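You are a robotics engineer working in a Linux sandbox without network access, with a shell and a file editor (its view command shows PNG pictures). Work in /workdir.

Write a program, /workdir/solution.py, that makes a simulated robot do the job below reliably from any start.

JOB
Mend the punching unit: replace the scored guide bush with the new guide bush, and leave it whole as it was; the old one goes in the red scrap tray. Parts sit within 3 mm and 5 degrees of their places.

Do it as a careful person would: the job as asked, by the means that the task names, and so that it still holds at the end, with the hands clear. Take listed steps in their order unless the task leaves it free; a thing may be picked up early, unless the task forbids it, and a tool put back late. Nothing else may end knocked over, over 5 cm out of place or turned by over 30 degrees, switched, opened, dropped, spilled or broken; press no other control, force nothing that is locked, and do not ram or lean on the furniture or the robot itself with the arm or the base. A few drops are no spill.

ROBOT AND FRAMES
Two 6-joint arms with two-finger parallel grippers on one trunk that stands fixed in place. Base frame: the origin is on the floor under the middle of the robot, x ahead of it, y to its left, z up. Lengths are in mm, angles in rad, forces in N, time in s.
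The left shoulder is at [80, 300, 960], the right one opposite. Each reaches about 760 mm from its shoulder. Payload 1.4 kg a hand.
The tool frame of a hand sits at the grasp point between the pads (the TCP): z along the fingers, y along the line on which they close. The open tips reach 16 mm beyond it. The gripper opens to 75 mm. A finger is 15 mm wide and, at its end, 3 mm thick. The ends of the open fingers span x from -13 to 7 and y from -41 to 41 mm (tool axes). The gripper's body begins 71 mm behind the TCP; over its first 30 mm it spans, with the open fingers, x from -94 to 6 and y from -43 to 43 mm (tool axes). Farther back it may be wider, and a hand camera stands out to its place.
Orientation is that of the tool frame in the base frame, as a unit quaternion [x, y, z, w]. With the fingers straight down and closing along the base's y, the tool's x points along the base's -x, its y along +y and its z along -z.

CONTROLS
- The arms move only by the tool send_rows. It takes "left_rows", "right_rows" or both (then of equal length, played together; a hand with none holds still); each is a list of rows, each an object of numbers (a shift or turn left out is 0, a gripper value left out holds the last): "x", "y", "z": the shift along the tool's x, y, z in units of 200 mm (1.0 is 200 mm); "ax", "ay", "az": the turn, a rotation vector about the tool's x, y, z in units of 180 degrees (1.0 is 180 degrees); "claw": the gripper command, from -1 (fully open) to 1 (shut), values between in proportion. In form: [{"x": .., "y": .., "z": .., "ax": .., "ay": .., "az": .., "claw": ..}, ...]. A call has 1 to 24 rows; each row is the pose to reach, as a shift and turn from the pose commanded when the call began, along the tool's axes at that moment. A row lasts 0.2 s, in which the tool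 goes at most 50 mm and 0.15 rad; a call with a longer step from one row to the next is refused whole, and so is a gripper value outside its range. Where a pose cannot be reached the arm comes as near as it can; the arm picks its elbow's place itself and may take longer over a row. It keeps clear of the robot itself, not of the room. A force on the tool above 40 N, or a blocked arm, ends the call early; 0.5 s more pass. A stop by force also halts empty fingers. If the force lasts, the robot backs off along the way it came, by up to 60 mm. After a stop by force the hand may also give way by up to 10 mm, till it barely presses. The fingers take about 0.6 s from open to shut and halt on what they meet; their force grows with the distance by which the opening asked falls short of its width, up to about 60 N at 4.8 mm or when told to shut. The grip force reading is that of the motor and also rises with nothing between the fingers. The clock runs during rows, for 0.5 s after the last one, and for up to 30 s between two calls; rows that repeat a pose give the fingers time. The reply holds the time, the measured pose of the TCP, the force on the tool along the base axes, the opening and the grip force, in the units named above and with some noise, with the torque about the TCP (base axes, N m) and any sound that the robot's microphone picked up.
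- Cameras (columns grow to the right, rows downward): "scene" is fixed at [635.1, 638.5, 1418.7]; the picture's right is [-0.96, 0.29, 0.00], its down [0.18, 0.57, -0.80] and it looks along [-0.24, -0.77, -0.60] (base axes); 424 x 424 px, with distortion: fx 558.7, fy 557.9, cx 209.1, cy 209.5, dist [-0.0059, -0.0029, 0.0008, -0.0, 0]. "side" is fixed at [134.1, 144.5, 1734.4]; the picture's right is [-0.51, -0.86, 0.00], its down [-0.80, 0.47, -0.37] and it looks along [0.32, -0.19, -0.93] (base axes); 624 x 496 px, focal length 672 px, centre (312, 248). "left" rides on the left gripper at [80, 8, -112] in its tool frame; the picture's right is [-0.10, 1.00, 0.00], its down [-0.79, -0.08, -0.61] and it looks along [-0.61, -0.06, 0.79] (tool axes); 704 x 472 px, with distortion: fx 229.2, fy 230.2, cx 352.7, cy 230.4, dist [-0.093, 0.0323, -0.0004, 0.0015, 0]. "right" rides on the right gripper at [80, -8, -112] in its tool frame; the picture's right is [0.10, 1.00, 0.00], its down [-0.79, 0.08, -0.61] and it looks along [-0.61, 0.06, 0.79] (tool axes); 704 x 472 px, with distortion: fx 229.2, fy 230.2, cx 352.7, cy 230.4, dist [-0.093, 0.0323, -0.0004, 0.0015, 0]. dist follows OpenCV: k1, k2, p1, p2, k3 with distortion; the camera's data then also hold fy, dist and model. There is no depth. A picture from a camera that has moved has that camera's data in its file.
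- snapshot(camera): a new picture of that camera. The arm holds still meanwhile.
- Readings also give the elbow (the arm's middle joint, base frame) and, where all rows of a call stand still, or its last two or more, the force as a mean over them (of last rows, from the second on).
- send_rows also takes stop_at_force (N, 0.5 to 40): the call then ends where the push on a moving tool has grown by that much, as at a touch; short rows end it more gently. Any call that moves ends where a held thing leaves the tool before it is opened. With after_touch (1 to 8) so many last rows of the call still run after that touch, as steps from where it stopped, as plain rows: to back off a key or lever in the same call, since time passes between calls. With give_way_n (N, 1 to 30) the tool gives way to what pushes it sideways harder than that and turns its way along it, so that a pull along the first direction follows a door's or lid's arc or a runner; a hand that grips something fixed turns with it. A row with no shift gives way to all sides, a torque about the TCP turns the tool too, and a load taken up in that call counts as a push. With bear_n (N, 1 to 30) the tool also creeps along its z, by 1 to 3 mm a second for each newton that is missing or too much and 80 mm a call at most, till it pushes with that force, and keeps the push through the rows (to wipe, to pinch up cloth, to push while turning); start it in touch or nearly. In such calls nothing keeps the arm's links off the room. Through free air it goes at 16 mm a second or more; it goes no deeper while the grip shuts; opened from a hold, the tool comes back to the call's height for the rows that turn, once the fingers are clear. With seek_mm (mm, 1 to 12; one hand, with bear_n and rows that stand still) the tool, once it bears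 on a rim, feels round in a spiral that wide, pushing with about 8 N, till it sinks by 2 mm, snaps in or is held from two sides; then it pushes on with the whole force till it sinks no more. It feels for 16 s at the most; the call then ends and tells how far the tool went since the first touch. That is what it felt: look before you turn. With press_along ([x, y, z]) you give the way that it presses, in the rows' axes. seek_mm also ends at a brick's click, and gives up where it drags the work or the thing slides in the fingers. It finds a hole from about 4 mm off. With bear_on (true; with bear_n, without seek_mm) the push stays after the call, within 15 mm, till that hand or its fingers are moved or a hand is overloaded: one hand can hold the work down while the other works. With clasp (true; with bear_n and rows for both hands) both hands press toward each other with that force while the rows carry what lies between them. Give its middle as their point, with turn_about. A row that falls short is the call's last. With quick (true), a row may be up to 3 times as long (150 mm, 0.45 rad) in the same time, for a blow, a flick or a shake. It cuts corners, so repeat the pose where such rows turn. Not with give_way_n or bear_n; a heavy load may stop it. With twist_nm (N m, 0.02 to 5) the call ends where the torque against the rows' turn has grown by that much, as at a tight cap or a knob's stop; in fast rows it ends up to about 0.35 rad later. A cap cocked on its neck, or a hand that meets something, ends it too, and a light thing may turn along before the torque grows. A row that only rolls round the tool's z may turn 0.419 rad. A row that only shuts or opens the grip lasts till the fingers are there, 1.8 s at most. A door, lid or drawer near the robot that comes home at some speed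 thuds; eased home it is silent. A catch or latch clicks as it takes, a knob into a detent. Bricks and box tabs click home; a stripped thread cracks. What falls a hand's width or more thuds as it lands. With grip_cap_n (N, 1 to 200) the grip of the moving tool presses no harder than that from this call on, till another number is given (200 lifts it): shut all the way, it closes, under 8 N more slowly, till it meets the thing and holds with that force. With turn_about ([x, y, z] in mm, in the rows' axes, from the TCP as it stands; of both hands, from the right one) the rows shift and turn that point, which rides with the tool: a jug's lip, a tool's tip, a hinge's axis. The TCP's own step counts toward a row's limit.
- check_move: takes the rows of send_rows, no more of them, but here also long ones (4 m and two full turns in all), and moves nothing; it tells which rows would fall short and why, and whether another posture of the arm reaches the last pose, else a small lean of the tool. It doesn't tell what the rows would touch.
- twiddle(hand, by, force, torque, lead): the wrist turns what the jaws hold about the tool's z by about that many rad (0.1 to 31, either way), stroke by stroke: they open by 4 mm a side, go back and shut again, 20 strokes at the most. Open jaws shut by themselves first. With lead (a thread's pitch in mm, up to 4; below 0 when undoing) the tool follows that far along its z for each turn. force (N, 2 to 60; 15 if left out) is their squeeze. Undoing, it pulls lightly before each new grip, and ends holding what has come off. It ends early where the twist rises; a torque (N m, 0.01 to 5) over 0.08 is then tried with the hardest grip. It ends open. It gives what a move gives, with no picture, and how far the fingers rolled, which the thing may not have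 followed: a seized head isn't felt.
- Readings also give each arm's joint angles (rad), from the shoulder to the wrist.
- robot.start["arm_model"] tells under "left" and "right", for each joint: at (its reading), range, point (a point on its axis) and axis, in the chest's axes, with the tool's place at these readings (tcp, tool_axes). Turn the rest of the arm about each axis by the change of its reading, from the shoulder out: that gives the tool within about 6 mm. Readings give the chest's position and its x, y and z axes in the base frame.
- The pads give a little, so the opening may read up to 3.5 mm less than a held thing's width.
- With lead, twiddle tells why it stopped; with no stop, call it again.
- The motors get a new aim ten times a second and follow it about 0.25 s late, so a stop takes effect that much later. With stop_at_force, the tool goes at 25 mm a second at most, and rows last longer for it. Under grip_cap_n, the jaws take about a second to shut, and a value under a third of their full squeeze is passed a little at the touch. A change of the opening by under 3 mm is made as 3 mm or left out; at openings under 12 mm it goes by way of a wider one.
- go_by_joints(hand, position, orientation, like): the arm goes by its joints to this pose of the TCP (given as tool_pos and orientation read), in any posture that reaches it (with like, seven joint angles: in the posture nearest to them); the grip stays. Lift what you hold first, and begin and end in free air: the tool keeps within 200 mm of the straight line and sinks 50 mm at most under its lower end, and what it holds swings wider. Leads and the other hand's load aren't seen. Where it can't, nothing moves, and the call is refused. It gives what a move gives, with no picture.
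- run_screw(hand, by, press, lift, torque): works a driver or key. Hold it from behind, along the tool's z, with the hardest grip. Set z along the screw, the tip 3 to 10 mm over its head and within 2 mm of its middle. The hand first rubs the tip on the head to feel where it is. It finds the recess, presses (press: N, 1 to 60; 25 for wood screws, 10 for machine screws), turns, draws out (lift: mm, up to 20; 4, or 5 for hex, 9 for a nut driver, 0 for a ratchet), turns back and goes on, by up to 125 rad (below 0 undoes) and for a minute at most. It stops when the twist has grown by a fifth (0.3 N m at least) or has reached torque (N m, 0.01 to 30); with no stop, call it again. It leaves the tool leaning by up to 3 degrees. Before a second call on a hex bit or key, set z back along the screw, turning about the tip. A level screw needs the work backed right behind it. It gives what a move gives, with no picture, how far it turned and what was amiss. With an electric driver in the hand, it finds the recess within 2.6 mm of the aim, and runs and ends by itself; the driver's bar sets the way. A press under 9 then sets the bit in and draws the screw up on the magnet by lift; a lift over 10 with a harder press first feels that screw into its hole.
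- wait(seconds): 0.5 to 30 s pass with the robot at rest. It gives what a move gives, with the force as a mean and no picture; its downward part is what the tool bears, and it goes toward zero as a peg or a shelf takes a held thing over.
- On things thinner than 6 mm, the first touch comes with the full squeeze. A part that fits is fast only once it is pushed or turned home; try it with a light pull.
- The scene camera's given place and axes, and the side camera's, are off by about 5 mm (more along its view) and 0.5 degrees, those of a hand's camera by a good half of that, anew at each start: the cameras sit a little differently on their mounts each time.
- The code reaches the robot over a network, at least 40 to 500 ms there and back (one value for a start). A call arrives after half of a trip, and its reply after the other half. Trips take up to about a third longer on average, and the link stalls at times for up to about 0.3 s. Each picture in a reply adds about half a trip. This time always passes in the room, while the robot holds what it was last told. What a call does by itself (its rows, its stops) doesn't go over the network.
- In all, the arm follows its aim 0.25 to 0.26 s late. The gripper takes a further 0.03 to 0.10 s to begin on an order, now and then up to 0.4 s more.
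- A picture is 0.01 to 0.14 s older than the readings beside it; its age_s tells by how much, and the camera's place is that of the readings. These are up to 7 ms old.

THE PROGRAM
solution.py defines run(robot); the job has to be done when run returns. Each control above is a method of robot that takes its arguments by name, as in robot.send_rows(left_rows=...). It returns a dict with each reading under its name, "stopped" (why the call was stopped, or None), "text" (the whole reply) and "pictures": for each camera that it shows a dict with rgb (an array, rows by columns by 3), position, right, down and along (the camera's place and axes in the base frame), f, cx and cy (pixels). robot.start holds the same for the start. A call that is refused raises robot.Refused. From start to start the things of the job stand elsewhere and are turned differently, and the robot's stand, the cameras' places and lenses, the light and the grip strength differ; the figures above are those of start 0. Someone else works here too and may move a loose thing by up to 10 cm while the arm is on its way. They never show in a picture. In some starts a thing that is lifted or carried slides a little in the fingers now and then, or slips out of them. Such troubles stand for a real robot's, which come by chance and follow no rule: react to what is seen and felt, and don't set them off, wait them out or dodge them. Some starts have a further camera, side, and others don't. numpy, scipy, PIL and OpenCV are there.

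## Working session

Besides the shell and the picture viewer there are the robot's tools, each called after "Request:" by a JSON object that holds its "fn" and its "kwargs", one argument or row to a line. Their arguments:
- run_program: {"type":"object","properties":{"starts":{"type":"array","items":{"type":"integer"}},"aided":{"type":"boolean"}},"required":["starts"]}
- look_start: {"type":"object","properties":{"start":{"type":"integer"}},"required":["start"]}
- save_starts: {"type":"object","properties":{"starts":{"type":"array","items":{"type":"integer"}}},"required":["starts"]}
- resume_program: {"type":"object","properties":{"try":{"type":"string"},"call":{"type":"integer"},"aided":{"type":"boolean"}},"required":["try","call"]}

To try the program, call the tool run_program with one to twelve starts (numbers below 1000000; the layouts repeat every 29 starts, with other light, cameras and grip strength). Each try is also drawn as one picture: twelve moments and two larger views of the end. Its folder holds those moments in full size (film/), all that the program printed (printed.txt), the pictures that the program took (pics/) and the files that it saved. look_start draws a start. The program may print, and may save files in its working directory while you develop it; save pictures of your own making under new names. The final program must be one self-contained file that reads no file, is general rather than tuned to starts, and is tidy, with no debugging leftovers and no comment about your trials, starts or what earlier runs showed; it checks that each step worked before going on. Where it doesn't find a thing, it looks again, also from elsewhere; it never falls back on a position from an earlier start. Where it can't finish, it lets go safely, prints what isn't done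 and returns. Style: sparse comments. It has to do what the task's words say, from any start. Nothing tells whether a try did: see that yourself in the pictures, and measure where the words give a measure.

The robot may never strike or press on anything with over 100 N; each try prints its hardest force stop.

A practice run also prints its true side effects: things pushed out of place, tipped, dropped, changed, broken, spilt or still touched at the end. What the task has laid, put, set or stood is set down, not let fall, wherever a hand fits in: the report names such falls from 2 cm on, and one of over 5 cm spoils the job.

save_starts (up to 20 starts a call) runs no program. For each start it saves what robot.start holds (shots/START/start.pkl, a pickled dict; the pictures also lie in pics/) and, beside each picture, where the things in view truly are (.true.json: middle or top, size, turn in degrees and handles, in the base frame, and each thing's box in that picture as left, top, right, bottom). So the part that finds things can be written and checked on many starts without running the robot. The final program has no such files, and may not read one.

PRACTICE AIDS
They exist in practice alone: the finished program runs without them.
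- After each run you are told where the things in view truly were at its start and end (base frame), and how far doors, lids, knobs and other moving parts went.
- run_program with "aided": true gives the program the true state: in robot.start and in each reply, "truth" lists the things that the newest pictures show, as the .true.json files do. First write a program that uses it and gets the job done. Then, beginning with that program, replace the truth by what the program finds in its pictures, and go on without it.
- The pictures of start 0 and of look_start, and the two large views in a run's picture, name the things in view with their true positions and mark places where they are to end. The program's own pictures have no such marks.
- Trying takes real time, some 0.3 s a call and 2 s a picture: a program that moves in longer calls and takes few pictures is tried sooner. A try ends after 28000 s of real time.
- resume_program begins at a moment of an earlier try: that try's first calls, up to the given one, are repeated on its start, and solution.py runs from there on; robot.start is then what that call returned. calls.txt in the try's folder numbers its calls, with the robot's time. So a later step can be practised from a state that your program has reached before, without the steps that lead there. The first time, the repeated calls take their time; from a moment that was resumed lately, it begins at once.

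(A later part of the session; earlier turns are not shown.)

Request:
{"fn": "run_program", "kwargs": {
  "starts": [114,115,116,117,118,119,120,121,122,123,124,125],
  "aided": true
}}

```text
start 114: the program ran to its end; ended at 529 s after 348 calls; force stops 0; side effects: none; picture: runs/052_start114/film.png
truly, at the start (base frame, mm): guide bush middle [527.0, 255.0, 767.0], turned -63.0 degrees; stripper spring middle [463.0, 220.0, 849.0], turned -45.0 degrees; spring collar middle [463.0, 220.0, 871.0], turned -45.0 degrees; headed punch middle [463.0, 220.0, 838.0], turned -45.0 degrees; scored guide bush middle [463.0, 220.0, 811.0], turned -45.0 degrees; red scrap tray top [299.0, 370.0, 744.0], turned -45.0 degrees; scrap tray middle [299.0, 370.0, 754.0], turned -45.0 degrees; green plug gauge middle [174.0, 461.0, 773.0], turned -45.0 degrees; red plug gauge middle [208.0, 495.0, 773.0], turned -45.0 degrees; door middle [228.0, -511.0, 999.0], turned to 0.0 degrees (shut 0.0, open 100.0); punching unit frame middle [424.0, 259.0, 781.0], turned -45.0 degrees; white plug gauge middle [160.0, 509.0, 773.0], turned -45.0 degrees; blue plug gauge middle [126.0, 475.0, 773.0], turned -45.0 degrees; gauge block middle [175.0, 494.0, 751.0], turned -45.0 degrees; yellow plug gauge middle [194.0, 543.0, 773.0], turned -45.0 degrees; leaflet middle [619.0, 355.0, 873.0], turned -45.0 degrees
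truly, at the end (base frame, mm): guide bush middle [463.0, 220.0, 811.0], turned -87.0 degrees; stripper spring middle [463.0, 220.0, 849.0], turned -48.0 degrees; spring collar middle [463.0, 221.0, 871.0], turned -46.0 degrees; headed punch middle [463.0, 220.0, 838.0], turned -45.0 degrees; scored guide bush middle [261.0, 360.0, 771.0], turned -18.0 degrees; red scrap tray top [299.0, 370.0, 744.0], turned -45.0 degrees; door middle [228.0, -511.0, 999.0], turned to 0.0 degrees (shut 0.0, open 100.0); punching unit frame middle [424.0, 259.0, 781.0], turned -45.0 degrees; scrap tray middle [299.0, 370.0, 754.0], turned -45.0 degrees; tool block middle [514.0, 140.0, 755.0], turned -45.0 degrees; green plug gauge middle [174.0, 461.0, 773.0], turned -45.0 degrees; leaflet middle [619.0, 355.0, 873.0], turned -45.0 degrees; red plug gauge middle [208.0, 495.0, 773.0], turned -45.0 degrees; blue plug gauge middle [126.0, 475.0, 773.0], turned -45.0 degrees; white plug gauge middle [160.0, 509.0, 773.0], turned -45.0 degrees; gauge block middle [175.0, 494.0, 751.0], turned -45.0 degrees
truly, parts that move: door turns from 0 (shut) to 100 (open) degrees: 0 at the start, 0 to 0 on the way, 0 at the end

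start 115: the program ran to its end; ended at 587 s after 342 calls; force stops 0; side effects: none; picture: runs/052_start115/film.png
truly, at the start (base frame, mm): guide bush middle [363.0, -137.0, 767.0], turned 87.0 degrees; stripper spring middle [483.0, -122.0, 849.0], turned -90.0 degrees; spring collar middle [483.0, -122.0, 871.0], turned -90.0 degrees; headed punch middle [483.0, -122.0, 838.0], turned -90.0 degrees; scored guide bush middle [483.0, -122.0, 811.0], turned -90.0 degrees; red scrap tray top [473.0, 100.0, 744.0], turned -90.0 degrees; tool block middle [463.0, -215.0, 755.0], turned -90.0 degrees; scrap tray middle [473.0, 100.0, 754.0], turned -90.0 degrees; punching unit frame middle [483.0, -66.0, 781.0], turned -90.0 degrees; green plug gauge middle [449.0, 253.0, 773.0], turned -90.0 degrees; blue plug gauge middle [425.0, 297.0, 773.0], turned -90.0 degrees; red plug gauge middle [497.0, 253.0, 773.0], turned -90.0 degrees; white plug gauge middle [473.0, 297.0, 773.0], turned -90.0 degrees; gauge block middle [473.0, 275.0, 751.0], turned -90.0 degrees; yellow plug gauge middle [521.0, 297.0, 773.0], turned -90.0 degrees
truly, at the end (base frame, mm): guide bush middle [483.0, -122.0, 812.0], turned 84.0 degrees; stripper spring middle [483.0, -121.0, 849.0], turned -87.0 degrees; spring collar middle [482.0, -122.0, 871.0], turned -88.0 degrees; headed punch middle [483.0, -122.0, 838.0], turned -86.0 degrees; scored guide bush middle [443.0, 80.0, 771.0], turned -68.0 degrees; red scrap tray top [473.0, 100.0, 744.0], turned -90.0 degrees; blue plug gauge middle [425.0, 297.0, 773.0], turned -90.0 degrees; tool block middle [463.0, -215.0, 755.0], turned -90.0 degrees; punching unit frame middle [483.0, -67.0, 781.0],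 turned -90.0 degrees; green plug gauge middle [449.0, 253.0, 773.0], turned -90.0 degrees; white plug gauge middle [473.0, 297.0, 773.0], turned -90.0 degrees; red plug gauge middle [497.0, 253.0, 773.0], turned -90.0 degrees; gauge block middle [473.0, 275.0, 751.0], turned -90.0 degrees; yellow plug gauge middle [521.0, 297.0, 773.0], turned -90.0 degrees; stamped bracket middle [417.0, 470.0, 751.0], turned -90.0 degrees; scrap tray middle [473.0, 100.0, 754.0], turned -90.0 degrees

start 116: the program ran to its end; ended at 609 s after 364 calls; force stops 0; side effects: none; picture: runs/052_start116/film.png
truly, at the start (base frame, mm): guide bush middle [415.0, -159.0, 767.0], turned -17.0 degrees; stripper spring middle [483.0, -122.0, 849.0], turned -90.0 degrees; spring collar middle [483.0, -122.0, 871.0], turned -90.0 degrees; headed punch middle [483.0, -122.0, 838.0], turned -90.0 degrees; scored guide bush middle [483.0, -122.0, 811.0], turned -90.0 degrees; red scrap tray top [473.0, 100.0, 744.0], turned -90.0 degrees; tool block middle [463.0, -215.0, 755.0], turned -90.0 degrees; punching unit frame middle [483.0, -66.0, 781.0], turned -90.0 degrees; scrap tray middle [473.0, 100.0, 754.0], turned -90.0 degrees; green plug gauge middle [449.0, 253.0, 773.0], turned -90.0 degrees; blue plug gauge middle [425.0, 297.0, 773.0], turned -90.0 degrees; red plug gauge middle [497.0, 253.0, 773.0], turned -90.0 degrees; white plug gauge middle [473.0, 297.0, 773.0], turned -90.0 degrees; leaflet middle [678.0, -166.0, 873.0], turned -92.0 degrees; gauge block middle [473.0, 275.0, 751.0], turned -90.0 degrees; yellow plug gauge middle [521.0, 297.0, 773.0], turned -90.0 degrees
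truly, at the end (base frame, mm): guide bush middle [483.0, -122.0, 811.0], turned -24.0 degrees; stripper spring middle [482.0, -123.0, 849.0], turned -85.0 degrees; spring collar middle [482.0, -122.0, 871.0], turned -88.0 degrees; headed punch middle [482.0, -122.0, 838.0], turned -90.0 degrees; scored guide bush middle [441.0, 81.0, 771.0], turned -61.0 degrees; red scrap tray top [473.0, 100.0, 744.0], turned -90.0 degrees; tool block middle [463.0, -215.0, 755.0], turned -90.0 degrees; punching unit frame middle [483.0, -66.0, 781.0], turned -90.0 degrees; blue plug gauge middle [425.0, 297.0, 773.0], turned -90.0 degrees; green plug gauge middle [449.0, 253.0, 773.0], turned -90.0 degrees; white plug gauge middle [473.0, 297.0, 773.0], turned -90.0 degrees; red plug gauge middle [497.0, 253.0, 773.0], turned -90.0 degrees; gauge block middle [473.0, 275.0, 751.0], turned -90.0 degrees; yellow plug gauge middle [521.0, 297.0, 773.0], turned -90.0 degrees; stamped bracket middle [417.0, 470.0, 751.0], turned -90.0 degrees; leaflet middle [678.0, -166.0, 873.0], turned -92.0 degrees

start 117: the program ran to its end; ended at 509 s after 323 calls; force stops 0; side effects: none; picture: runs/052_start117/film.png
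truly, at the start (base frame, mm): guide bush middle [489.0, -293.0, 767.0], turned -157.0 degrees; stripper spring middle [483.0, -122.0, 849.0], turned -90.0 degrees; spring collar middle [483.0, -122.0, 871.0], turned -90.0 degrees; headed punch middle [483.0, -122.0, 838.0], turned -90.0 degrees; scored guide bush middle [483.0, -122.0, 811.0], turned -90.0 degrees; red scrap tray top [473.0, 100.0, 744.0], turned -90.0 degrees; blue plug gauge middle [425.0, 297.0, 773.0], turned -90.0 degrees; green plug gauge middle [449.0, 253.0, 773.0], turned -90.0 degrees; white plug gauge middle [473.0, 297.0, 773.0], turned -90.0 degrees; red plug gauge middle [497.0, 253.0, 773.0], turned -90.0 degrees; gauge block middle [473.0, 275.0, 751.0], turned -90.0 degrees; yellow plug gauge middle [521.0, 297.0, 773.0], turned -90.0 degrees; tool block middle [463.0, -215.0, 755.0], turned -90.0 degrees; punching unit frame middle [483.0, -66.0, 781.0], turned -90.0 degrees; stamped bracket middle [417.0, 470.0, 751.0], turned -90.0 degrees; scrap tray middle [473.0, 100.0, 754.0], turned -90.0 degrees
truly, at the end (base frame, mm): guide bush middle [483.0, -123.0, 811.0], turned -138.0 degrees; stripper spring middle [483.0, -123.0, 849.0], turned -129.0 degrees; spring collar middle [482.0, -122.0, 871.0], turned -89.0 degrees; headed punch middle [483.0, -122.0, 838.0], turned -81.0 degrees; scored guide bush middle [441.0, 84.0, 771.0], turned -61.0 degrees; red scrap tray top [473.0, 100.0, 744.0], turned -90.0 degrees; tool block middle [462.0, -214.0, 755.0], turned -90.0 degrees; punching unit frame middle [483.0, -66.0, 781.0], turned -90.0 degrees; blue plug gauge middle [425.0, 297.0, 773.0], turned -90.0 degrees; green plug gauge middle [449.0, 253.0, 773.0],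 turned -90.0 degrees; white plug gauge middle [473.0, 297.0, 773.0], turned -90.0 degrees; red plug gauge middle [497.0, 253.0, 773.0], turned -90.0 degrees; gauge block middle [473.0, 275.0, 751.0], turned -90.0 degrees; yellow plug gauge middle [521.0, 297.0, 773.0], turned -90.0 degrees; stamped bracket middle [417.0, 470.0, 751.0], turned -90.0 degrees; leaflet middle [680.0, -69.0, 873.0], turned -86.0 degrees

start 118: the program ran to its end; ended at 404 s after 297 calls; force stops 0; side effects: none; picture: runs/052_start118/film.png
truly, at the start (base frame, mm): guide bush middle [429.0, -355.0, 767.0], turned -9.0 degrees; stripper spring middle [483.0, -172.0, 849.0], turned -90.0 degrees; spring collar middle [483.0, -172.0, 871.0], turned -90.0 degrees; headed punch middle [483.0, -172.0, 838.0], turned -90.0 degrees; scored guide bush middle [483.0, -172.0, 811.0], turned -90.0 degrees; red scrap tray top [473.0, 50.0, 744.0], turned -90.0 degrees; blue plug gauge middle [425.0, 247.0, 773.0], turned -90.0 degrees; green plug gauge middle [449.0, 203.0, 773.0], turned -90.0 degrees; white plug gauge middle [473.0, 247.0, 773.0], turned -90.0 degrees; tool block middle [463.0, -265.0, 755.0], turned -90.0 degrees; red plug gauge middle [497.0, 203.0, 773.0], turned -90.0 degrees; stamped bracket middle [417.0, 420.0, 751.0], turned -90.0 degrees; gauge block middle [473.0, 225.0, 751.0], turned -90.0 degrees; yellow plug gauge middle [521.0, 247.0, 773.0], turned -90.0 degrees; punching unit frame middle [483.0, -116.0, 781.0], turned -90.0 degrees; scrap tray middle [473.0, 50.0, 754.0], turned -90.0 degrees
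truly, at the end (base frame, mm): guide bush middle [483.0, -171.0, 811.0], turned 14.0 degrees; stripper spring middle [482.0, -172.0, 849.0], turned -91.0 degrees; spring collar middle [482.0, -171.0, 871.0], turned -88.0 degrees; headed punch middle [483.0, -171.0, 838.0], turned -88.0 degrees; scored guide bush middle [445.0, 31.0, 771.0], turned -66.0 degrees; red scrap tray top [473.0, 50.0, 744.0], turned -90.0 degrees; punching unit frame middle [483.0, -116.0, 781.0], turned -90.0 degrees; tool block middle [463.0, -265.0, 755.0], turned -90.0 degrees; blue plug gauge middle [425.0, 247.0, 773.0], turned -90.0 degrees; green plug gauge middle [449.0, 203.0, 773.0], turned -90.0 degrees; white plug gauge middle [473.0, 247.0, 773.0], turned -90.0 degrees; stamped bracket middle [417.0, 420.0, 751.0], turned -90.0 degrees; red plug gauge middle [497.0, 203.0, 773.0], turned -90.0 degrees; gauge block middle [473.0, 225.0, 751.0], turned -90.0 degrees; yellow plug gauge middle [521.0, 247.0, 773.0], turned -90.0 degrees; leaflet middle [657.0, -200.0, 873.0], turned -90.0 degrees

start 119: the program ran to its end; ended at 757 s after 393 calls; force stops 0; side effects: none; picture: runs/052_start119/film.png
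truly, at the start (base frame, mm): guide bush middle [549.0, -209.0, 767.0], turned 80.0 degrees; stripper spring middle [483.0, -122.0, 849.0], turned -90.0 degrees; spring collar middle [483.0, -122.0, 871.0], turned -90.0 degrees; headed punch middle [483.0, -122.0, 838.0], turned -90.0 degrees; scored guide bush middle [483.0, -122.0, 811.0], turned -90.0 degrees; red scrap tray top [473.0, 100.0, 744.0], turned -90.0 degrees; tool block middle [463.0, -215.0, 755.0], turned -90.0 degrees; scrap tray middle [473.0, 100.0, 754.0], turned -90.0 degrees; punching unit frame middle [483.0, -66.0, 781.0], turned -90.0 degrees; green plug gauge middle [449.0, 253.0, 773.0], turned -90.0 degrees; blue plug gauge middle [425.0, 297.0, 773.0], turned -90.0 degrees; red plug gauge middle [497.0, 253.0, 773.0], turned -90.0 degrees; white plug gauge middle [473.0, 297.0, 773.0], turned -90.0 degrees; gauge block middle [473.0, 275.0, 751.0], turned -90.0 degrees; yellow plug gauge middle [521.0, 297.0, 773.0], turned -90.0 degrees
truly, at the end (base frame, mm): guide bush middle [483.0, -122.0, 811.0], turned 148.0 degrees; stripper spring middle [482.0, -123.0, 849.0], turned -84.0 degrees; spring collar middle [482.0, -123.0, 871.0], turned -86.0 degrees; headed punch middle [482.0, -122.0, 838.0], turned -87.0 degrees; scored guide bush middle [443.0, 80.0, 771.0], turned -60.0 degrees; red scrap tray top [473.0, 100.0, 744.0], turned -90.0 degrees; tool block middle [461.0, -215.0, 755.0], turned -90.0 degrees; blue plug gauge middle [425.0, 297.0, 773.0], turned -90.0 degrees; punching unit frame middle [483.0, -67.0, 781.0], turned -90.0 degrees; green plug gauge middle [449.0, 253.0, 773.0], turned -90.0 degrees; white plug gauge middle [473.0, 297.0, 773.0], turned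 -90.0 degrees; red plug gauge middle [497.0, 253.0, 773.0], turned -90.0 degrees; gauge block middle [473.0, 275.0, 751.0], turned -90.0 degrees; yellow plug gauge middle [521.0, 297.0, 773.0], turned -90.0 degrees; stamped bracket middle [417.0, 470.0, 751.0], turned -90.0 degrees; scrap tray middle [473.0, 100.0, 754.0], turned -90.0 degrees

start 120: the program ran to its end; ended at 526 s after 402 calls; force stops 0; side effects: none; picture: runs/052_start120/film.png
truly, at the start (base frame, mm): guide bush middle [417.0, -252.0, 767.0], turned -29.0 degrees; stripper spring middle [483.0, -122.0, 849.0], turned -90.0 degrees; spring collar middle [483.0, -122.0, 871.0], turned -90.0 degrees; headed punch middle [483.0, -122.0, 838.0], turned -90.0 degrees; scored guide bush middle [483.0, -122.0, 811.0], turned -90.0 degrees; red scrap tray top [473.0, 100.0, 744.0], turned -90.0 degrees; punching unit frame middle [483.0, -66.0, 781.0], turned -90.0 degrees; tool block middle [491.0, -246.0, 755.0], turned -77.0 degrees; scrap tray middle [473.0, 100.0, 754.0], turned -90.0 degrees; green plug gauge middle [449.0, 253.0, 773.0], turned -90.0 degrees; blue plug gauge middle [425.0, 297.0, 773.0], turned -90.0 degrees; red plug gauge middle [497.0, 253.0, 773.0], turned -90.0 degrees; white plug gauge middle [473.0, 297.0, 773.0], turned -90.0 degrees; gauge block middle [473.0, 275.0, 751.0], turned -90.0 degrees; yellow plug gauge middle [521.0, 297.0, 773.0], turned -90.0 degrees; leaflet middle [678.0, -111.0, 873.0], turned -91.0 degrees
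truly, at the end (base frame, mm): guide bush middle [483.0, -122.0, 812.0], turned -18.0 degrees; stripper spring middle [483.0, -123.0, 849.0], turned -69.0 degrees; spring collar middle [482.0, -122.0, 871.0], turned -89.0 degrees; headed punch middle [483.0, -122.0, 838.0], turned -87.0 degrees; scored guide bush middle [441.0, 83.0, 771.0], turned -60.0 degrees; red scrap tray top [473.0, 100.0, 744.0], turned -90.0 degrees; blue plug gauge middle [425.0, 297.0, 773.0], turned -90.0 degrees; punching unit frame middle [483.0, -66.0, 781.0], turned -90.0 degrees; green plug gauge middle [449.0, 253.0, 773.0], turned -90.0 degrees; tool block middle [491.0, -246.0, 755.0], turned -77.0 degrees; white plug gauge middle [473.0, 297.0, 773.0], turned -90.0 degrees; red plug gauge middle [497.0, 253.0, 773.0], turned -90.0 degrees; gauge block middle [473.0, 275.0, 751.0], turned -90.0 degrees; yellow plug gauge middle [521.0, 297.0, 773.0], turned -90.0 degrees; stamped bracket middle [417.0, 470.0, 751.0], turned -90.0 degrees; leaflet middle [678.0, -111.0, 873.0], turned -91.0 degrees

start 121: the program ran to its end; ended at 476 s after 286 calls; force stops 0; side effects: none; picture: runs/052_start121/film.png
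truly, at the start (base frame, mm): guide bush middle [421.0, -134.0, 767.0], turned 1.0 degrees; stripper spring middle [483.0, -122.0, 849.0], turned -90.0 degrees; spring collar middle [483.0, -122.0, 871.0], turned -90.0 degrees; headed punch middle [483.0, -122.0, 838.0], turned -90.0 degrees; scored guide bush middle [483.0, -122.0, 811.0], turned -90.0 degrees; red scrap tray top [473.0, 100.0, 744.0], turned -90.0 degrees; tool block middle [463.0, -215.0, 755.0], turned -90.0 degrees; punching unit frame middle [483.0, -66.0, 781.0], turned -90.0 degrees; scrap tray middle [473.0, 100.0, 754.0], turned -90.0 degrees; green plug gauge middle [449.0, 253.0, 773.0], turned -90.0 degrees; blue plug gauge middle [425.0, 297.0, 773.0], turned -90.0 degrees; red plug gauge middle [497.0, 253.0, 773.0], turned -90.0 degrees; white plug gauge middle [473.0, 297.0, 773.0], turned -90.0 degrees; gauge block middle [473.0, 275.0, 751.0], turned -90.0 degrees; leaflet middle [658.0, -99.0, 873.0], turned -89.0 degrees; yellow plug gauge middle [521.0, 297.0, 773.0], turned -90.0 degrees
truly, at the end (base frame, mm): guide bush middle [482.0, -122.0, 811.0], turned 11.0 degrees; stripper spring middle [482.0, -122.0, 849.0], turned -89.0 degrees; spring collar middle [482.0, -122.0, 871.0], turned -88.0 degrees; headed punch middle [482.0, -122.0, 838.0], turned -90.0 degrees; scored guide bush middle [444.0, 83.0, 771.0], turned -61.0 degrees; red scrap tray top [473.0, 100.0, 744.0], turned -90.0 degrees; tool block middle [462.0, -215.0, 755.0], turned -90.0 degrees; blue plug gauge middle [425.0, 297.0, 773.0], turned -90.0 degrees; punching unit frame middle [483.0, -66.0, 781.0], turned -90.0 degrees; green plug gauge middle [449.0, 253.0, 773.0], turned -90.0 degrees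; white plug gauge middle [473.0, 297.0, 773.0], turned -90.0 degrees; red plug gauge middle [497.0, 253.0, 773.0], turned -90.0 degrees; gauge block middle [473.0, 275.0, 751.0], turned -90.0 degrees; yellow plug gauge middle [521.0, 297.0, 773.0], turned -90.0 degrees; leaflet middle [658.0, -99.0, 873.0], turned -89.0 degrees; stamped bracket middle [417.0, 470.0, 751.0], turned -90.0 degrees

start 122: the program ran to its end; ended at 466 s after 334 calls; force stops 0; side effects: none; picture: runs/052_start122/film.png
truly, at the start (base frame, mm): guide bush middle [502.0, -300.0, 767.0], turned -93.0 degrees; stripper spring middle [483.0, -122.0, 849.0], turned -90.0 degrees; spring collar middle [483.0, -122.0, 871.0], turned -90.0 degrees; headed punch middle [483.0, -122.0, 838.0], turned -90.0 degrees; scored guide bush middle [483.0, -122.0, 811.0], turned -90.0 degrees; red scrap tray top [473.0, 100.0, 744.0], turned -90.0 degrees; tool block middle [463.0, -215.0, 755.0], turned -90.0 degrees; punching unit frame middle [483.0, -66.0, 781.0], turned -90.0 degrees; scrap tray middle [473.0, 100.0, 754.0], turned -90.0 degrees; green plug gauge middle [449.0, 253.0, 773.0], turned -90.0 degrees; blue plug gauge middle [425.0, 297.0, 773.0], turned -90.0 degrees; red plug gauge middle [497.0, 253.0, 773.0], turned -90.0 degrees; white plug gauge middle [473.0, 297.0, 773.0], turned -90.0 degrees; leaflet middle [654.0, -194.0, 873.0], turned -92.0 degrees; gauge block middle [473.0, 275.0, 751.0], turned -90.0 degrees; yellow plug gauge middle [521.0, 297.0, 773.0], turned -90.0 degrees
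truly, at the end (base frame, mm): guide bush middle [483.0, -122.0, 811.0], turned -68.0 degrees; stripper spring middle [482.0, -122.0, 849.0], turned -86.0 degrees; spring collar middle [483.0, -121.0, 871.0], turned -89.0 degrees; headed punch middle [483.0, -121.0, 838.0], turned -93.0 degrees; scored guide bush middle [443.0, 82.0, 771.0], turned -67.0 degrees; red scrap tray top [473.0, 100.0, 744.0], turned -90.0 degrees; tool block middle [462.0, -215.0, 755.0], turned -90.0 degrees; punching unit frame middle [483.0, -66.0, 781.0], turned -90.0 degrees; blue plug gauge middle [425.0, 297.0, 773.0], turned -90.0 degrees; green plug gauge middle [449.0, 253.0, 773.0], turned -90.0 degrees; white plug gauge middle [473.0, 297.0, 773.0], turned -90.0 degrees; red plug gauge middle [497.0, 253.0, 773.0], turned -90.0 degrees; gauge block middle [473.0, 275.0, 751.0], turned -90.0 degrees; leaflet middle [654.0, -194.0, 873.0], turned -92.0 degrees; yellow plug gauge middle [521.0, 297.0, 773.0], turned -90.0 degrees; stamped bracket middle [417.0, 470.0, 751.0], turned -90.0 degrees

start 123: the program ran to its end; ended at 420 s after 275 calls; force stops 0; side effects: none; picture: runs/052_start123/film.png
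truly, at the start (base frame, mm): guide bush middle [403.0, -129.0, 767.0], turned 112.0 degrees; stripper spring middle [483.0, -122.0, 849.0], turned -90.0 degrees; spring collar middle [483.0, -122.0, 871.0], turned -90.0 degrees; headed punch middle [483.0, -122.0, 838.0], turned -90.0 degrees; scored guide bush middle [483.0, -122.0, 811.0], turned -90.0 degrees; red scrap tray top [473.0, 100.0, 744.0], turned -90.0 degrees; tool block middle [463.0, -215.0, 755.0], turned -90.0 degrees; punching unit frame middle [483.0, -66.0, 781.0], turned -90.0 degrees; scrap tray middle [473.0, 100.0, 754.0], turned -90.0 degrees; green plug gauge middle [449.0, 253.0, 773.0], turned -90.0 degrees; blue plug gauge middle [425.0, 297.0, 773.0], turned -90.0 degrees; red plug gauge middle [497.0, 253.0, 773.0], turned -90.0 degrees; white plug gauge middle [473.0, 297.0, 773.0], turned -90.0 degrees; gauge block middle [473.0, 275.0, 751.0], turned -90.0 degrees; leaflet middle [662.0, -140.0, 873.0], turned -89.0 degrees; yellow plug gauge middle [521.0, 297.0, 773.0], turned -90.0 degrees
truly, at the end (base frame, mm): guide bush middle [484.0, -122.0, 811.0], turned 109.0 degrees; stripper spring middle [484.0, -123.0, 849.0], turned -85.0 degrees; spring collar middle [482.0, -122.0, 871.0], turned -87.0 degrees; headed punch middle [483.0, -122.0, 838.0], turned -83.0 degrees; scored guide bush middle [442.0, 80.0, 771.0], turned -61.0 degrees; red scrap tray top [473.0, 100.0, 744.0], turned -90.0 degrees; tool block middle [463.0, -215.0, 755.0], turned -90.0 degrees; blue plug gauge middle [425.0, 297.0, 773.0], turned -90.0 degrees; punching unit frame middle [483.0, -67.0, 781.0], turned -90.0 degrees; green plug gauge middle [449.0, 253.0, 773.0], turned -90.0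 degrees; white plug gauge middle [473.0, 297.0, 773.0], turned -90.0 degrees; red plug gauge middle [497.0, 253.0, 773.0], turned -90.0 degrees; gauge block middle [473.0, 275.0, 751.0], turned -90.0 degrees; yellow plug gauge middle [521.0, 297.0, 773.0], turned -90.0 degrees; leaflet middle [662.0, -140.0, 873.0], turned -89.0 degrees; stamped bracket middle [417.0, 470.0, 751.0], turned -90.0 degrees

start 124: the program ran to its end; ended at 419 s after 296 calls; force stops 0; side effects: none; picture: runs/052_start124/film.png
truly, at the start (base frame, mm): guide bush middle [414.0, -153.0, 767.0], turned -161.0 degrees; stripper spring middle [483.0, -122.0, 849.0], turned -90.0 degrees; spring collar middle [483.0, -122.0, 871.0], turned -90.0 degrees; headed punch middle [483.0, -122.0, 838.0], turned -90.0 degrees; scored guide bush middle [483.0, -122.0, 811.0], turned -90.0 degrees; red scrap tray top [473.0, 100.0, 744.0], turned -90.0 degrees; tool block middle [463.0, -215.0, 755.0], turned -90.0 degrees; punching unit frame middle [483.0, -66.0, 781.0], turned -90.0 degrees; scrap tray middle [473.0, 100.0, 754.0], turned -90.0 degrees; green plug gauge middle [449.0, 253.0, 773.0], turned -90.0 degrees; blue plug gauge middle [425.0, 297.0, 773.0], turned -90.0 degrees; red plug gauge middle [497.0, 253.0, 773.0], turned -90.0 degrees; white plug gauge middle [473.0, 297.0, 773.0], turned -90.0 degrees; gauge block middle [473.0, 275.0, 751.0], turned -90.0 degrees; yellow plug gauge middle [521.0, 297.0, 773.0], turned -90.0 degrees; leaflet middle [680.0, -83.0, 873.0], turned -94.0 degrees
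truly, at the end (base frame, mm): guide bush middle [483.0, -122.0, 811.0], turned -160.0 degrees; stripper spring middle [482.0, -122.0, 849.0], turned -88.0 degrees; spring collar middle [481.0, -122.0, 871.0], turned -88.0 degrees; headed punch middle [482.0, -122.0, 838.0], turned -86.0 degrees; scored guide bush middle [444.0, 82.0, 771.0], turned -66.0 degrees; red scrap tray top [473.0, 100.0, 744.0], turned -90.0 degrees; tool block middle [463.0, -215.0, 755.0], turned -90.0 degrees; punching unit frame middle [483.0, -67.0, 781.0], turned -90.0 degrees; blue plug gauge middle [425.0, 297.0, 773.0], turned -90.0 degrees; green plug gauge middle [449.0, 253.0, 773.0], turned -90.0 degrees; white plug gauge middle [473.0, 297.0, 773.0], turned -90.0 degrees; red plug gauge middle [497.0, 253.0, 773.0], turned -90.0 degrees; gauge block middle [473.0, 275.0, 751.0], turned -90.0 degrees; yellow plug gauge middle [521.0, 297.0, 773.0], turned -90.0 degrees; stamped bracket middle [417.0, 470.0, 751.0], turned -90.0 degrees; leaflet middle [680.0, -83.0, 873.0], turned -94.0 degrees

start 125: the program ran to its end; ended at 724 s after 541 calls; force stops 0; side effects: none; picture: runs/052_start125/film.png
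truly, at the start (base frame, mm): guide bush middle [325.0, -394.0, 767.0], turned -119.0 degrees; stripper spring middle [361.0, -463.0, 849.0], turned -135.0 degrees; spring collar middle [361.0, -463.0, 871.0], turned -135.0 degrees; headed punch middle [361.0, -463.0, 838.0], turned -135.0 degrees; scored guide bush middle [361.0, -463.0, 811.0], turned -135.0 degrees; red scrap tray top [511.0, -299.0, 744.0], turned -135.0 degrees; punching unit frame middle [401.0, -424.0, 781.0], turned -135.0 degrees; tool block middle [281.0, -515.0, 755.0], turned -135.0 degrees; scrap tray middle [511.0, -299.0, 754.0], turned -135.0 degrees; leaflet middle [526.0, -550.0, 873.0], turned -135.0 degrees; green plug gauge middle [602.0, -174.0, 773.0], turned -135.0 degrees
truly, at the end (base frame, mm): guide bush middle [361.0, -463.0, 812.0], turned -134.0 degrees; stripper spring middle [361.0, -463.0, 849.0], turned -137.0 degrees; spring collar middle [360.0, -463.0, 871.0], turned -133.0 degrees; headed punch middle [361.0, -463.0, 838.0], turned -127.0 degrees; scored guide bush middle [478.0, -292.0, 771.0], turned -105.0 degrees; red scrap tray top [511.0, -299.0, 744.0], turned -135.0 degrees; punching unit frame middle [401.0, -424.0, 781.0], turned -135.0 degrees; tool block middle [281.0, -515.0, 755.0], turned -135.0 degrees; leaflet middle [526.0, -550.0, 873.0], turned -135.0 degrees; scrap tray middle [511.0, -299.0, 754.0], turned -135.0 degrees
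```

```bash
cd /workdir; mkdir -p dev/old/ctx12b; cp dev/p[1-4]_*.py dev/old/ctx12b/; python3 dev/sum.py runs/052* | cut -c1-130; cat dev/rubs.py
```

```text
== 052_start114 
== 052_start115 
== 052_start116 
== 052_start117 
  STOP stopped in row 10 (right hand): the held thing left the tool; the comm
 53 c207 drop spring (-3 24 115)
  56 any 1 1.09 0.92 other 90 0.64 0.36
  found spring (-8 47 99) t0 err (0 -0 0) T 0
== 052_start118 
== 052_start119 
 36 c136 the new bush is not where it was
  39 any 81 1.05 0.73 other 147 0.48 0.39
  found new bush (76 -51 16) t81 err (-3 5 0) T 81
  turn 262 at 43 sw/pitch 46 15 -> (-80 0 0) 90 -58
  STOP stopped in row 7 (right hand): the held thing left the tool; the comma
 43 c157 drop new bush (85 -31 56)
  46 any 82 0.98 0.78 other 81 0.58 0.33
  found new bush (76 -62 16) t82 err (3 -0 -0) T 81
  turn 576 at 28 sw/pitch -41 9 -> (-80 0 0) -30 9
  56 any 81 0.98 0.76 other 172 0.52 0.38
  found new bush (-89 5 16) t81 err (0 0 -0) T 81
  turn 34 at 43 sw/pitch 53 33 -> (-80 0 0) 90 -48
  66 any 1 1.07 0.84 other 151 0.8 0.47
  found new bush (-83 2 28) t0 err (0 -1 0) T 0
== 052_start120 
  STOP stopped in row 6 (right hand): the held thing left the tool; the comma
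 53 c240 drop spring (-1 58 115)
  56 any 2 0.99 0.97 other 90 0.68 0.42
  found spring (-3 68 99) t0 err (1 -7 0) T 0
== 052_start121 
== 052_start122 
== 052_start123 
== 052_start124 
== 052_start125 
 54 c387 the new bush would not go in
exec(open('/workdir/dev/lib.py').read())
NAME={'spring':('stripper spring',17),'new bush':('guide bush',27.5)}
for run in sys.argv[1:]:
    run=run.split('/')[-1]; T={}; cur=[]; info=None
    def flush():
        if not cur: return
        a=np.array(cur); z=a[:,2]; d=np.nonzero(z<np.median(z[:3])-2.2)[0]; k=d[0] if len(d) else None
        o=a[:k if k else None,0]
        print(run[:3],run[9:],info,f'n{len(a)} z0 {z[0]:.1f} out0 {a[0,0]:.1f} range {o.min():.1f}..{o.max():.1f}', f'IN k{k} at {a[k-1,0]:.1f}' if k else 'miss', f'end z {z[-1]:.1f}')
    for l in load(run):
        if l[0]=='look':
            flush(); cur=[]; T=truth(l,T); d=l[4]
            if d['held'] in NAME and NAME[d['held']][0] in T:
                R,p=d['things'][d['held']]; n,h=NAME[d['held']]; e=p+R[:,2]*h-toW(T,n)[0]
                A=turn(bearing(np.cross(d['axes'][:,1],Z))); e=e@A; info=f"{d['held'][:3]} p{np.degrees(np.arctan2(-d['axes'][2,0],-d['axes'][2,2])):.0f} err {e[0]:.1f} {e[1]:.1f} {e[2]:.1f}"
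        elif l[0]=='rub': cur.append(l[2])
    flush()
```

```bash
cd /workdir; python3 dev/rubs.py runs/049* runs/052* | grep new | cut -c1-130; python3 dev/rubs.py runs/049* runs/052* | grep spr | awk '{print $2,$10,$17,$18}' | tr '\n' ';'; python3 dev/show.py 052_start125 38 60 | cut -c1-210
```

```text
049 100 new p18 err 0.6 0.7 -0.5 n16 z0 -3.3 out0 -1.9 range -1.9..1.1 IN k14 at 1.1 end z -7.0
049 101 new p18 err 1.8 -0.1 -0.7 n18 z0 -0.7 out0 -2.4 range -2.9..-0.0 IN k10 at -0.4 end z -7.7
049 102 new p18 err 0.2 1.1 -0.4 n14 z0 -2.9 out0 -1.2 range -1.5..1.3 IN k13 at 1.3 end z -9.0
049 103 new p18 err -1.6 -0.6 1.1 n24 z0 -1.3 out0 0.0 range -4.2..1.5 IN k23 at -4.2 end z -7.8
049 104 new p34 err -1.0 -0.2 0.1 n44 z0 -2.2 out0 -1.7 range -2.3..1.5 miss end z -1.9
049 104 new p27 err -1.3 0.8 0.9 n23 z0 -2.0 out0 -1.5 range -1.5..-0.6 IN k13 at -0.6 end z -7.1
049 105 new p38 err -1.9 0.1 0.6 n44 z0 -0.2 out0 0.1 range -0.3..0.8 miss end z -0.0
049 105 new p18 err 0.0 0.2 0.3 n8 z0 -1.6 out0 -1.6 range -2.0..-0.5 IN k6 at -0.5 end z -7.6
049 106 new p18 err -0.6 0.6 1.6 n4 z0 -0.6 out0 -1.0 range -2.5..-1.0 IN k2 at -2.5 end z -11.9
049 107 new p17 err -0.2 0.6 0.9 n4 z0 -2.9 out0 -0.5 range -1.3..-0.3 IN k3 at -1.3 end z -9.0
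052 114 new p15 err 0.7 -0.6 -0.6 n12 z0 -0.7 out0 -1.1 range -1.2..-0.2 IN k8 at -0.2 end z -8.5
052 115 new p18 err -0.4 -0.4 -0.9 n34 z0 -0.6 out0 -1.1 range -2.2..2.8 IN k17 at 2.2 end z -7.4
052 116 new p18 err 0.4 0.1 -1.1 n44 z0 -3.1 out0 -2.1 range -2.1..1.0 miss end z -3.9
052 116 new p18 err -0.0 0.9 -0.3 n15 z0 -1.9 out0 -2.3 range -2.6..-0.1 IN k11 at -0.1 end z -9.6
052 117 new p14 err -0.2 -0.0 0.6 n7 z0 -1.8 out0 -1.6 range -1.9..-1.4 IN k4 at -1.6 end z -10.5
052 118 new p18 err 0.4 -0.5 -0.3 n14 z0 -2.9 out0 -2.0 range -2.0..0.9 IN k12 at 0.9 end z -7.3
052 119 new p18 err -0.2 0.3 -0.3 n16 z0 -1.6 out0 -0.7 range -1.4..1.6 IN k13 at 0.9 end z -10.5
052 120 new p18 err -1.4 0.3 0.7 n39 z0 -1.2 out0 0.8 range -2.9..1.0 IN k37 at -0.8 end z -7.2
052 121 new p18 err -0.4 -0.1 0.8 n11 z0 -1.9 out0 -0.8 range -1.1..-0.8 IN k2 at -1.1 end z -7.3
052 122 new p18 err -0.8 0.6 0.5 n7 z0 -1.7 out0 -1.4 range -1.6..-1.3 IN k4 at -1.4 end z -8.2
052 123 new p18 err 0.3 1.0 -0.2 n13 z0 -2.7 out0 -1.9 range -2.0..0.2 IN k11 at 0.2 end z -7.3
052 124 new p18 err -0.8 -0.5 0.1 n10 z0 -2.0 out0 -1.9 range -1.9..0.1 IN k8 at 0.1 end z -7.7
052 125 new p18 err 1.2 -0.0 -0.9 n44 z0 -2.9 out0 -1.3 range -1.4..3.0 miss end z -4.2
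052 125 new p18 err 0.5 0.5 -1.0 n44 z0 -1.7 out0 -1.6 range -2.0..3.3 IN k14 at 3.3 end z -4.4
052 125 new p22 err 0.1 0.7 -0.5 n44 z0 -0.8 out0 0.5 range -1.9..0.5 IN k13 at -1.5 end z -3.3
052 125 new p22 err 0.1 0.1 -0.2 n44 z0 -1.2 out0 -0.2 range -0.8..0.9 miss end z -3.4
052 125 new p26 err 0.2 0.6 -0.8 n16 z0 -2.5 out0 -1.7 range -1.7..0.8 IN k13 at 0.8 end z -7.1
100 z0 k1 at;101 z0 k12 at;102 z0 end z;103 z0 k4 at;104 z0 k3 at;105 z0 end z;105 z0 k3 at;106 z0 end z;107 z0 end z;114 z0 end z;114 z0 k14 at;115 z0 k5 at;116 z0 end z;117 z0 k4 at;118 z0 k19 at;119 z0 k4 at;120 z0 end z;120 z0 k10 at;121 z0 end z;122 z0 end z;122 z0 k4 at;123 z0 end z;124 z0 k5 at;125 z0 end z;38 c143 close_in 0.84/54 tcp(-78.5 21.5 57.5) g57.3 seek 0.76 0.83 152 (-75.0 23.8 -0.0)
   miss new bush 0 (1.4 0.5 -0.1)
39 c145 grasp 0.88/49 tcp(-78.7 21.3 57.7) g34.6 
40 c148 lift 0.91/59 tcp(-81.1 20.2 73.8) g34.6 part(-77.5 22.1 16.1) tilt(0.3 0.1) err(0.5 0.6 -0.4) T0 held 0.9 134 (0.1 0.4 0.0) (0.2 -0.3 -0.0)
41 c151 bring 0.89/278 tcp(-7.6 -5.9 155.2) g34.6 part(-3.6 -4.0 97.5) tilt(0.5 -0.2) err(0.1 0.5 -1.0) T1 held 0.85 127 (0.1 -0.2 -0.0) (0.1 -0.5 -0.0)
42 c155 rub 0.96/239 tcp(-3.3 -2.5 145.2) g34.6 part(1.1 -0.5 87.6) tilt(0.2 -0.5) err(1.2 0.3 -0.9) T1 held 0.85 126 (0.1 -0.0 0.0) (-0.0 -0.5 -0.0)
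(-1.3 -0.7 -2.9) (-1.4 1.2 -3.3) (-1.1 -2.6 -3.3) (-0.5 1.2 -3.2) (-0.6 -2.7 -3.1) (-0.4 1.4 -3.2) (-0.3 -3.7 -3.1) (-0.5 2.8 -3.3) (-0.1 -2.9 -3.3) (1.0 2.6 -3.6) (1.0 -2.8 -3.6) (1.1 2.8 -3.7) (2.9 -3.4 -3.8)
44 c208 bring 0.95/238 tcp(-3.8 -1.3 156.0) g34.2 part(-0.5 0.1 98.3) tilt(0.4 0.1) err(0.4 0.5 -1.2) T5 held 0.67 98 (-0.1 0.1 0.0) (-0.1 1.6 -0.0)
45 c212 rub 0.96/236 tcp(-6.0 -3.5 145.2) g34.2 part(-2.6 -1.9 87.5) tilt(0.1 0.1) err(0.3 0.6 -1.0) T4 held 0.78 115 (-0.1 0.1 0.0) (-0.1 1.6 -0.0)
(-1.6 -0.2 -1.7) (-2.0 4.9 -1.7) (-1.9 0.4 -2.2) (-1.6 3.9 -2.1) (-1.3 -1.0 -2.3) (-1.4 2.8 -2.1) (-1.1 -1.4 -2.0) (-1.0 3.0 -2.2) (-0.9 -1.6 -2.0) (-0.7 5.7 -1.9) (1.0 -2.0 -2.0) (2.3 5.0 -2.4) (3.2 -2.9 -3.0)
47 c265 bring 0.97/243 tcp(-4.8 -0.8 158.3) g34.2 part(-0.3 1.2 101.6) tilt(-0.1 -0.4) err(0.4 0.0 -0.9) T1 held 0.83 118 (0.1 0.0 0.0) (0.2 0.1 0.0)
48 c269 rub 0.96/239 tcp(-3.3 -0.7 143.7) g34.2 part(1.3 1.1 87.0) tilt(-0.1 -0.1) err(-0.1 0.7 -0.5) T1 held 0.78 113 (-0.0 0.1 -0.0) (0.1 0.0 0.0)
(0.5 -0.2 -0.8) (0.4 1.2 -0.9) (0.4 -1.5 -1.1) (0.1 2.2 -1.0) (0.5 -3.2 -1.0) (-0.0 1.1 -0.9) (0.1 -3.4 -1.0) (0.1 1.1 -1.2) (0.0 -3.4 -1.2) (0.4 8.6 -1.4) (-1.9 -3.4 -3.1) (-1.9 0.8 -3.1) (-1.5 -3.8 -3.1) (-0.
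50 c322 bring 0.92/290 tcp(-2.8 -2.0 158.7) g34.2 part(2.0 -0.4 102.1) tilt(-0.1 -0.4) err(0.5 0.5 -1.4) T2 held 0.75 107 (-0.0 0.1 0.0) (-0.3 0.4 0.0)
51 c326 rub 0.91/284 tcp(-6.6 -3.0 143.0) g34.2 part(-2.1 -1.6 86.3) tilt(0.2 0.0) err(0.1 0.2 -0.2) T2 held 0.87 124 (-0.3 -0.2 0.0) (-0.5 0.5 0.0)
(-0.2 -0.6 -1.2) (-0.3 0.9 -1.1) (-0.3 -3.0 -2.1) (-0.0 2.5 -2.9) (0.1 -1.3 -2.9) (-0.0 2.6 -3.0) (0.0 -2.3 -2.9) (-0.3 2.7 -3.0) (-0.1 -2.7 -3.1) (0.0 2.9 -3.1) (-0.2 -2.4 -3.1) (0.1 2.8 -3.0) (0.4 -2.8 -3.1) 
53 c379 bring 0.98/260 tcp(-4.8 49.1 156.6) g34.2 part(-0.8 50.6 99.9) tilt(0.1 0.4) err(-0.0 0.2 -0.6) T2 held 0.77 110 (0.0 -0.1 0.0) (-0.6 0.5 -0.0)
54 c385 release 0.98/255 tcp(-7.6 52.9 138.8) g34.2 part(-4.1 54.0 82.1) tilt(0.7 0.8) err(0.5 0.3 -0.4) T3 
   astray the new bush would not go in
   plan new bush (21.2 25.5 26.0)
55 c390 grasp 0.99/229 tcp(-6.5 53.3 173.9) g57.3 seek 0.76 0.79 147 (-5.3 53.5 82.0)
56 c392 close_in 0.98/245 tcp(-7.3 53.0 153.8) g57.3 seek 0.71 0.8 144 (-5.3 53.6 82.0)
57 c399 close_in 0.99/259 tcp(-9.0 50.9 139.6) g57.3 seek 0.7 0.78 140 (-5.3 53.7 82.0)
   miss new bush 0 (-0.0 1.0 -0.2)
58 c401 grasp 0.98/256 tcp(-9.6 50.8 137.0) g34.2 
59 c404 lift 0.99/258 tcp(-16.4 47.8 147.2) g34.2 part(-12.8 49.5 92.0) tilt(1.2 0.5) err(-0.2 0.6 -0.5) T1 held 0.79 113 (0.2 0.4 -0.0) (0.3 -0.4 -0.0)
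```

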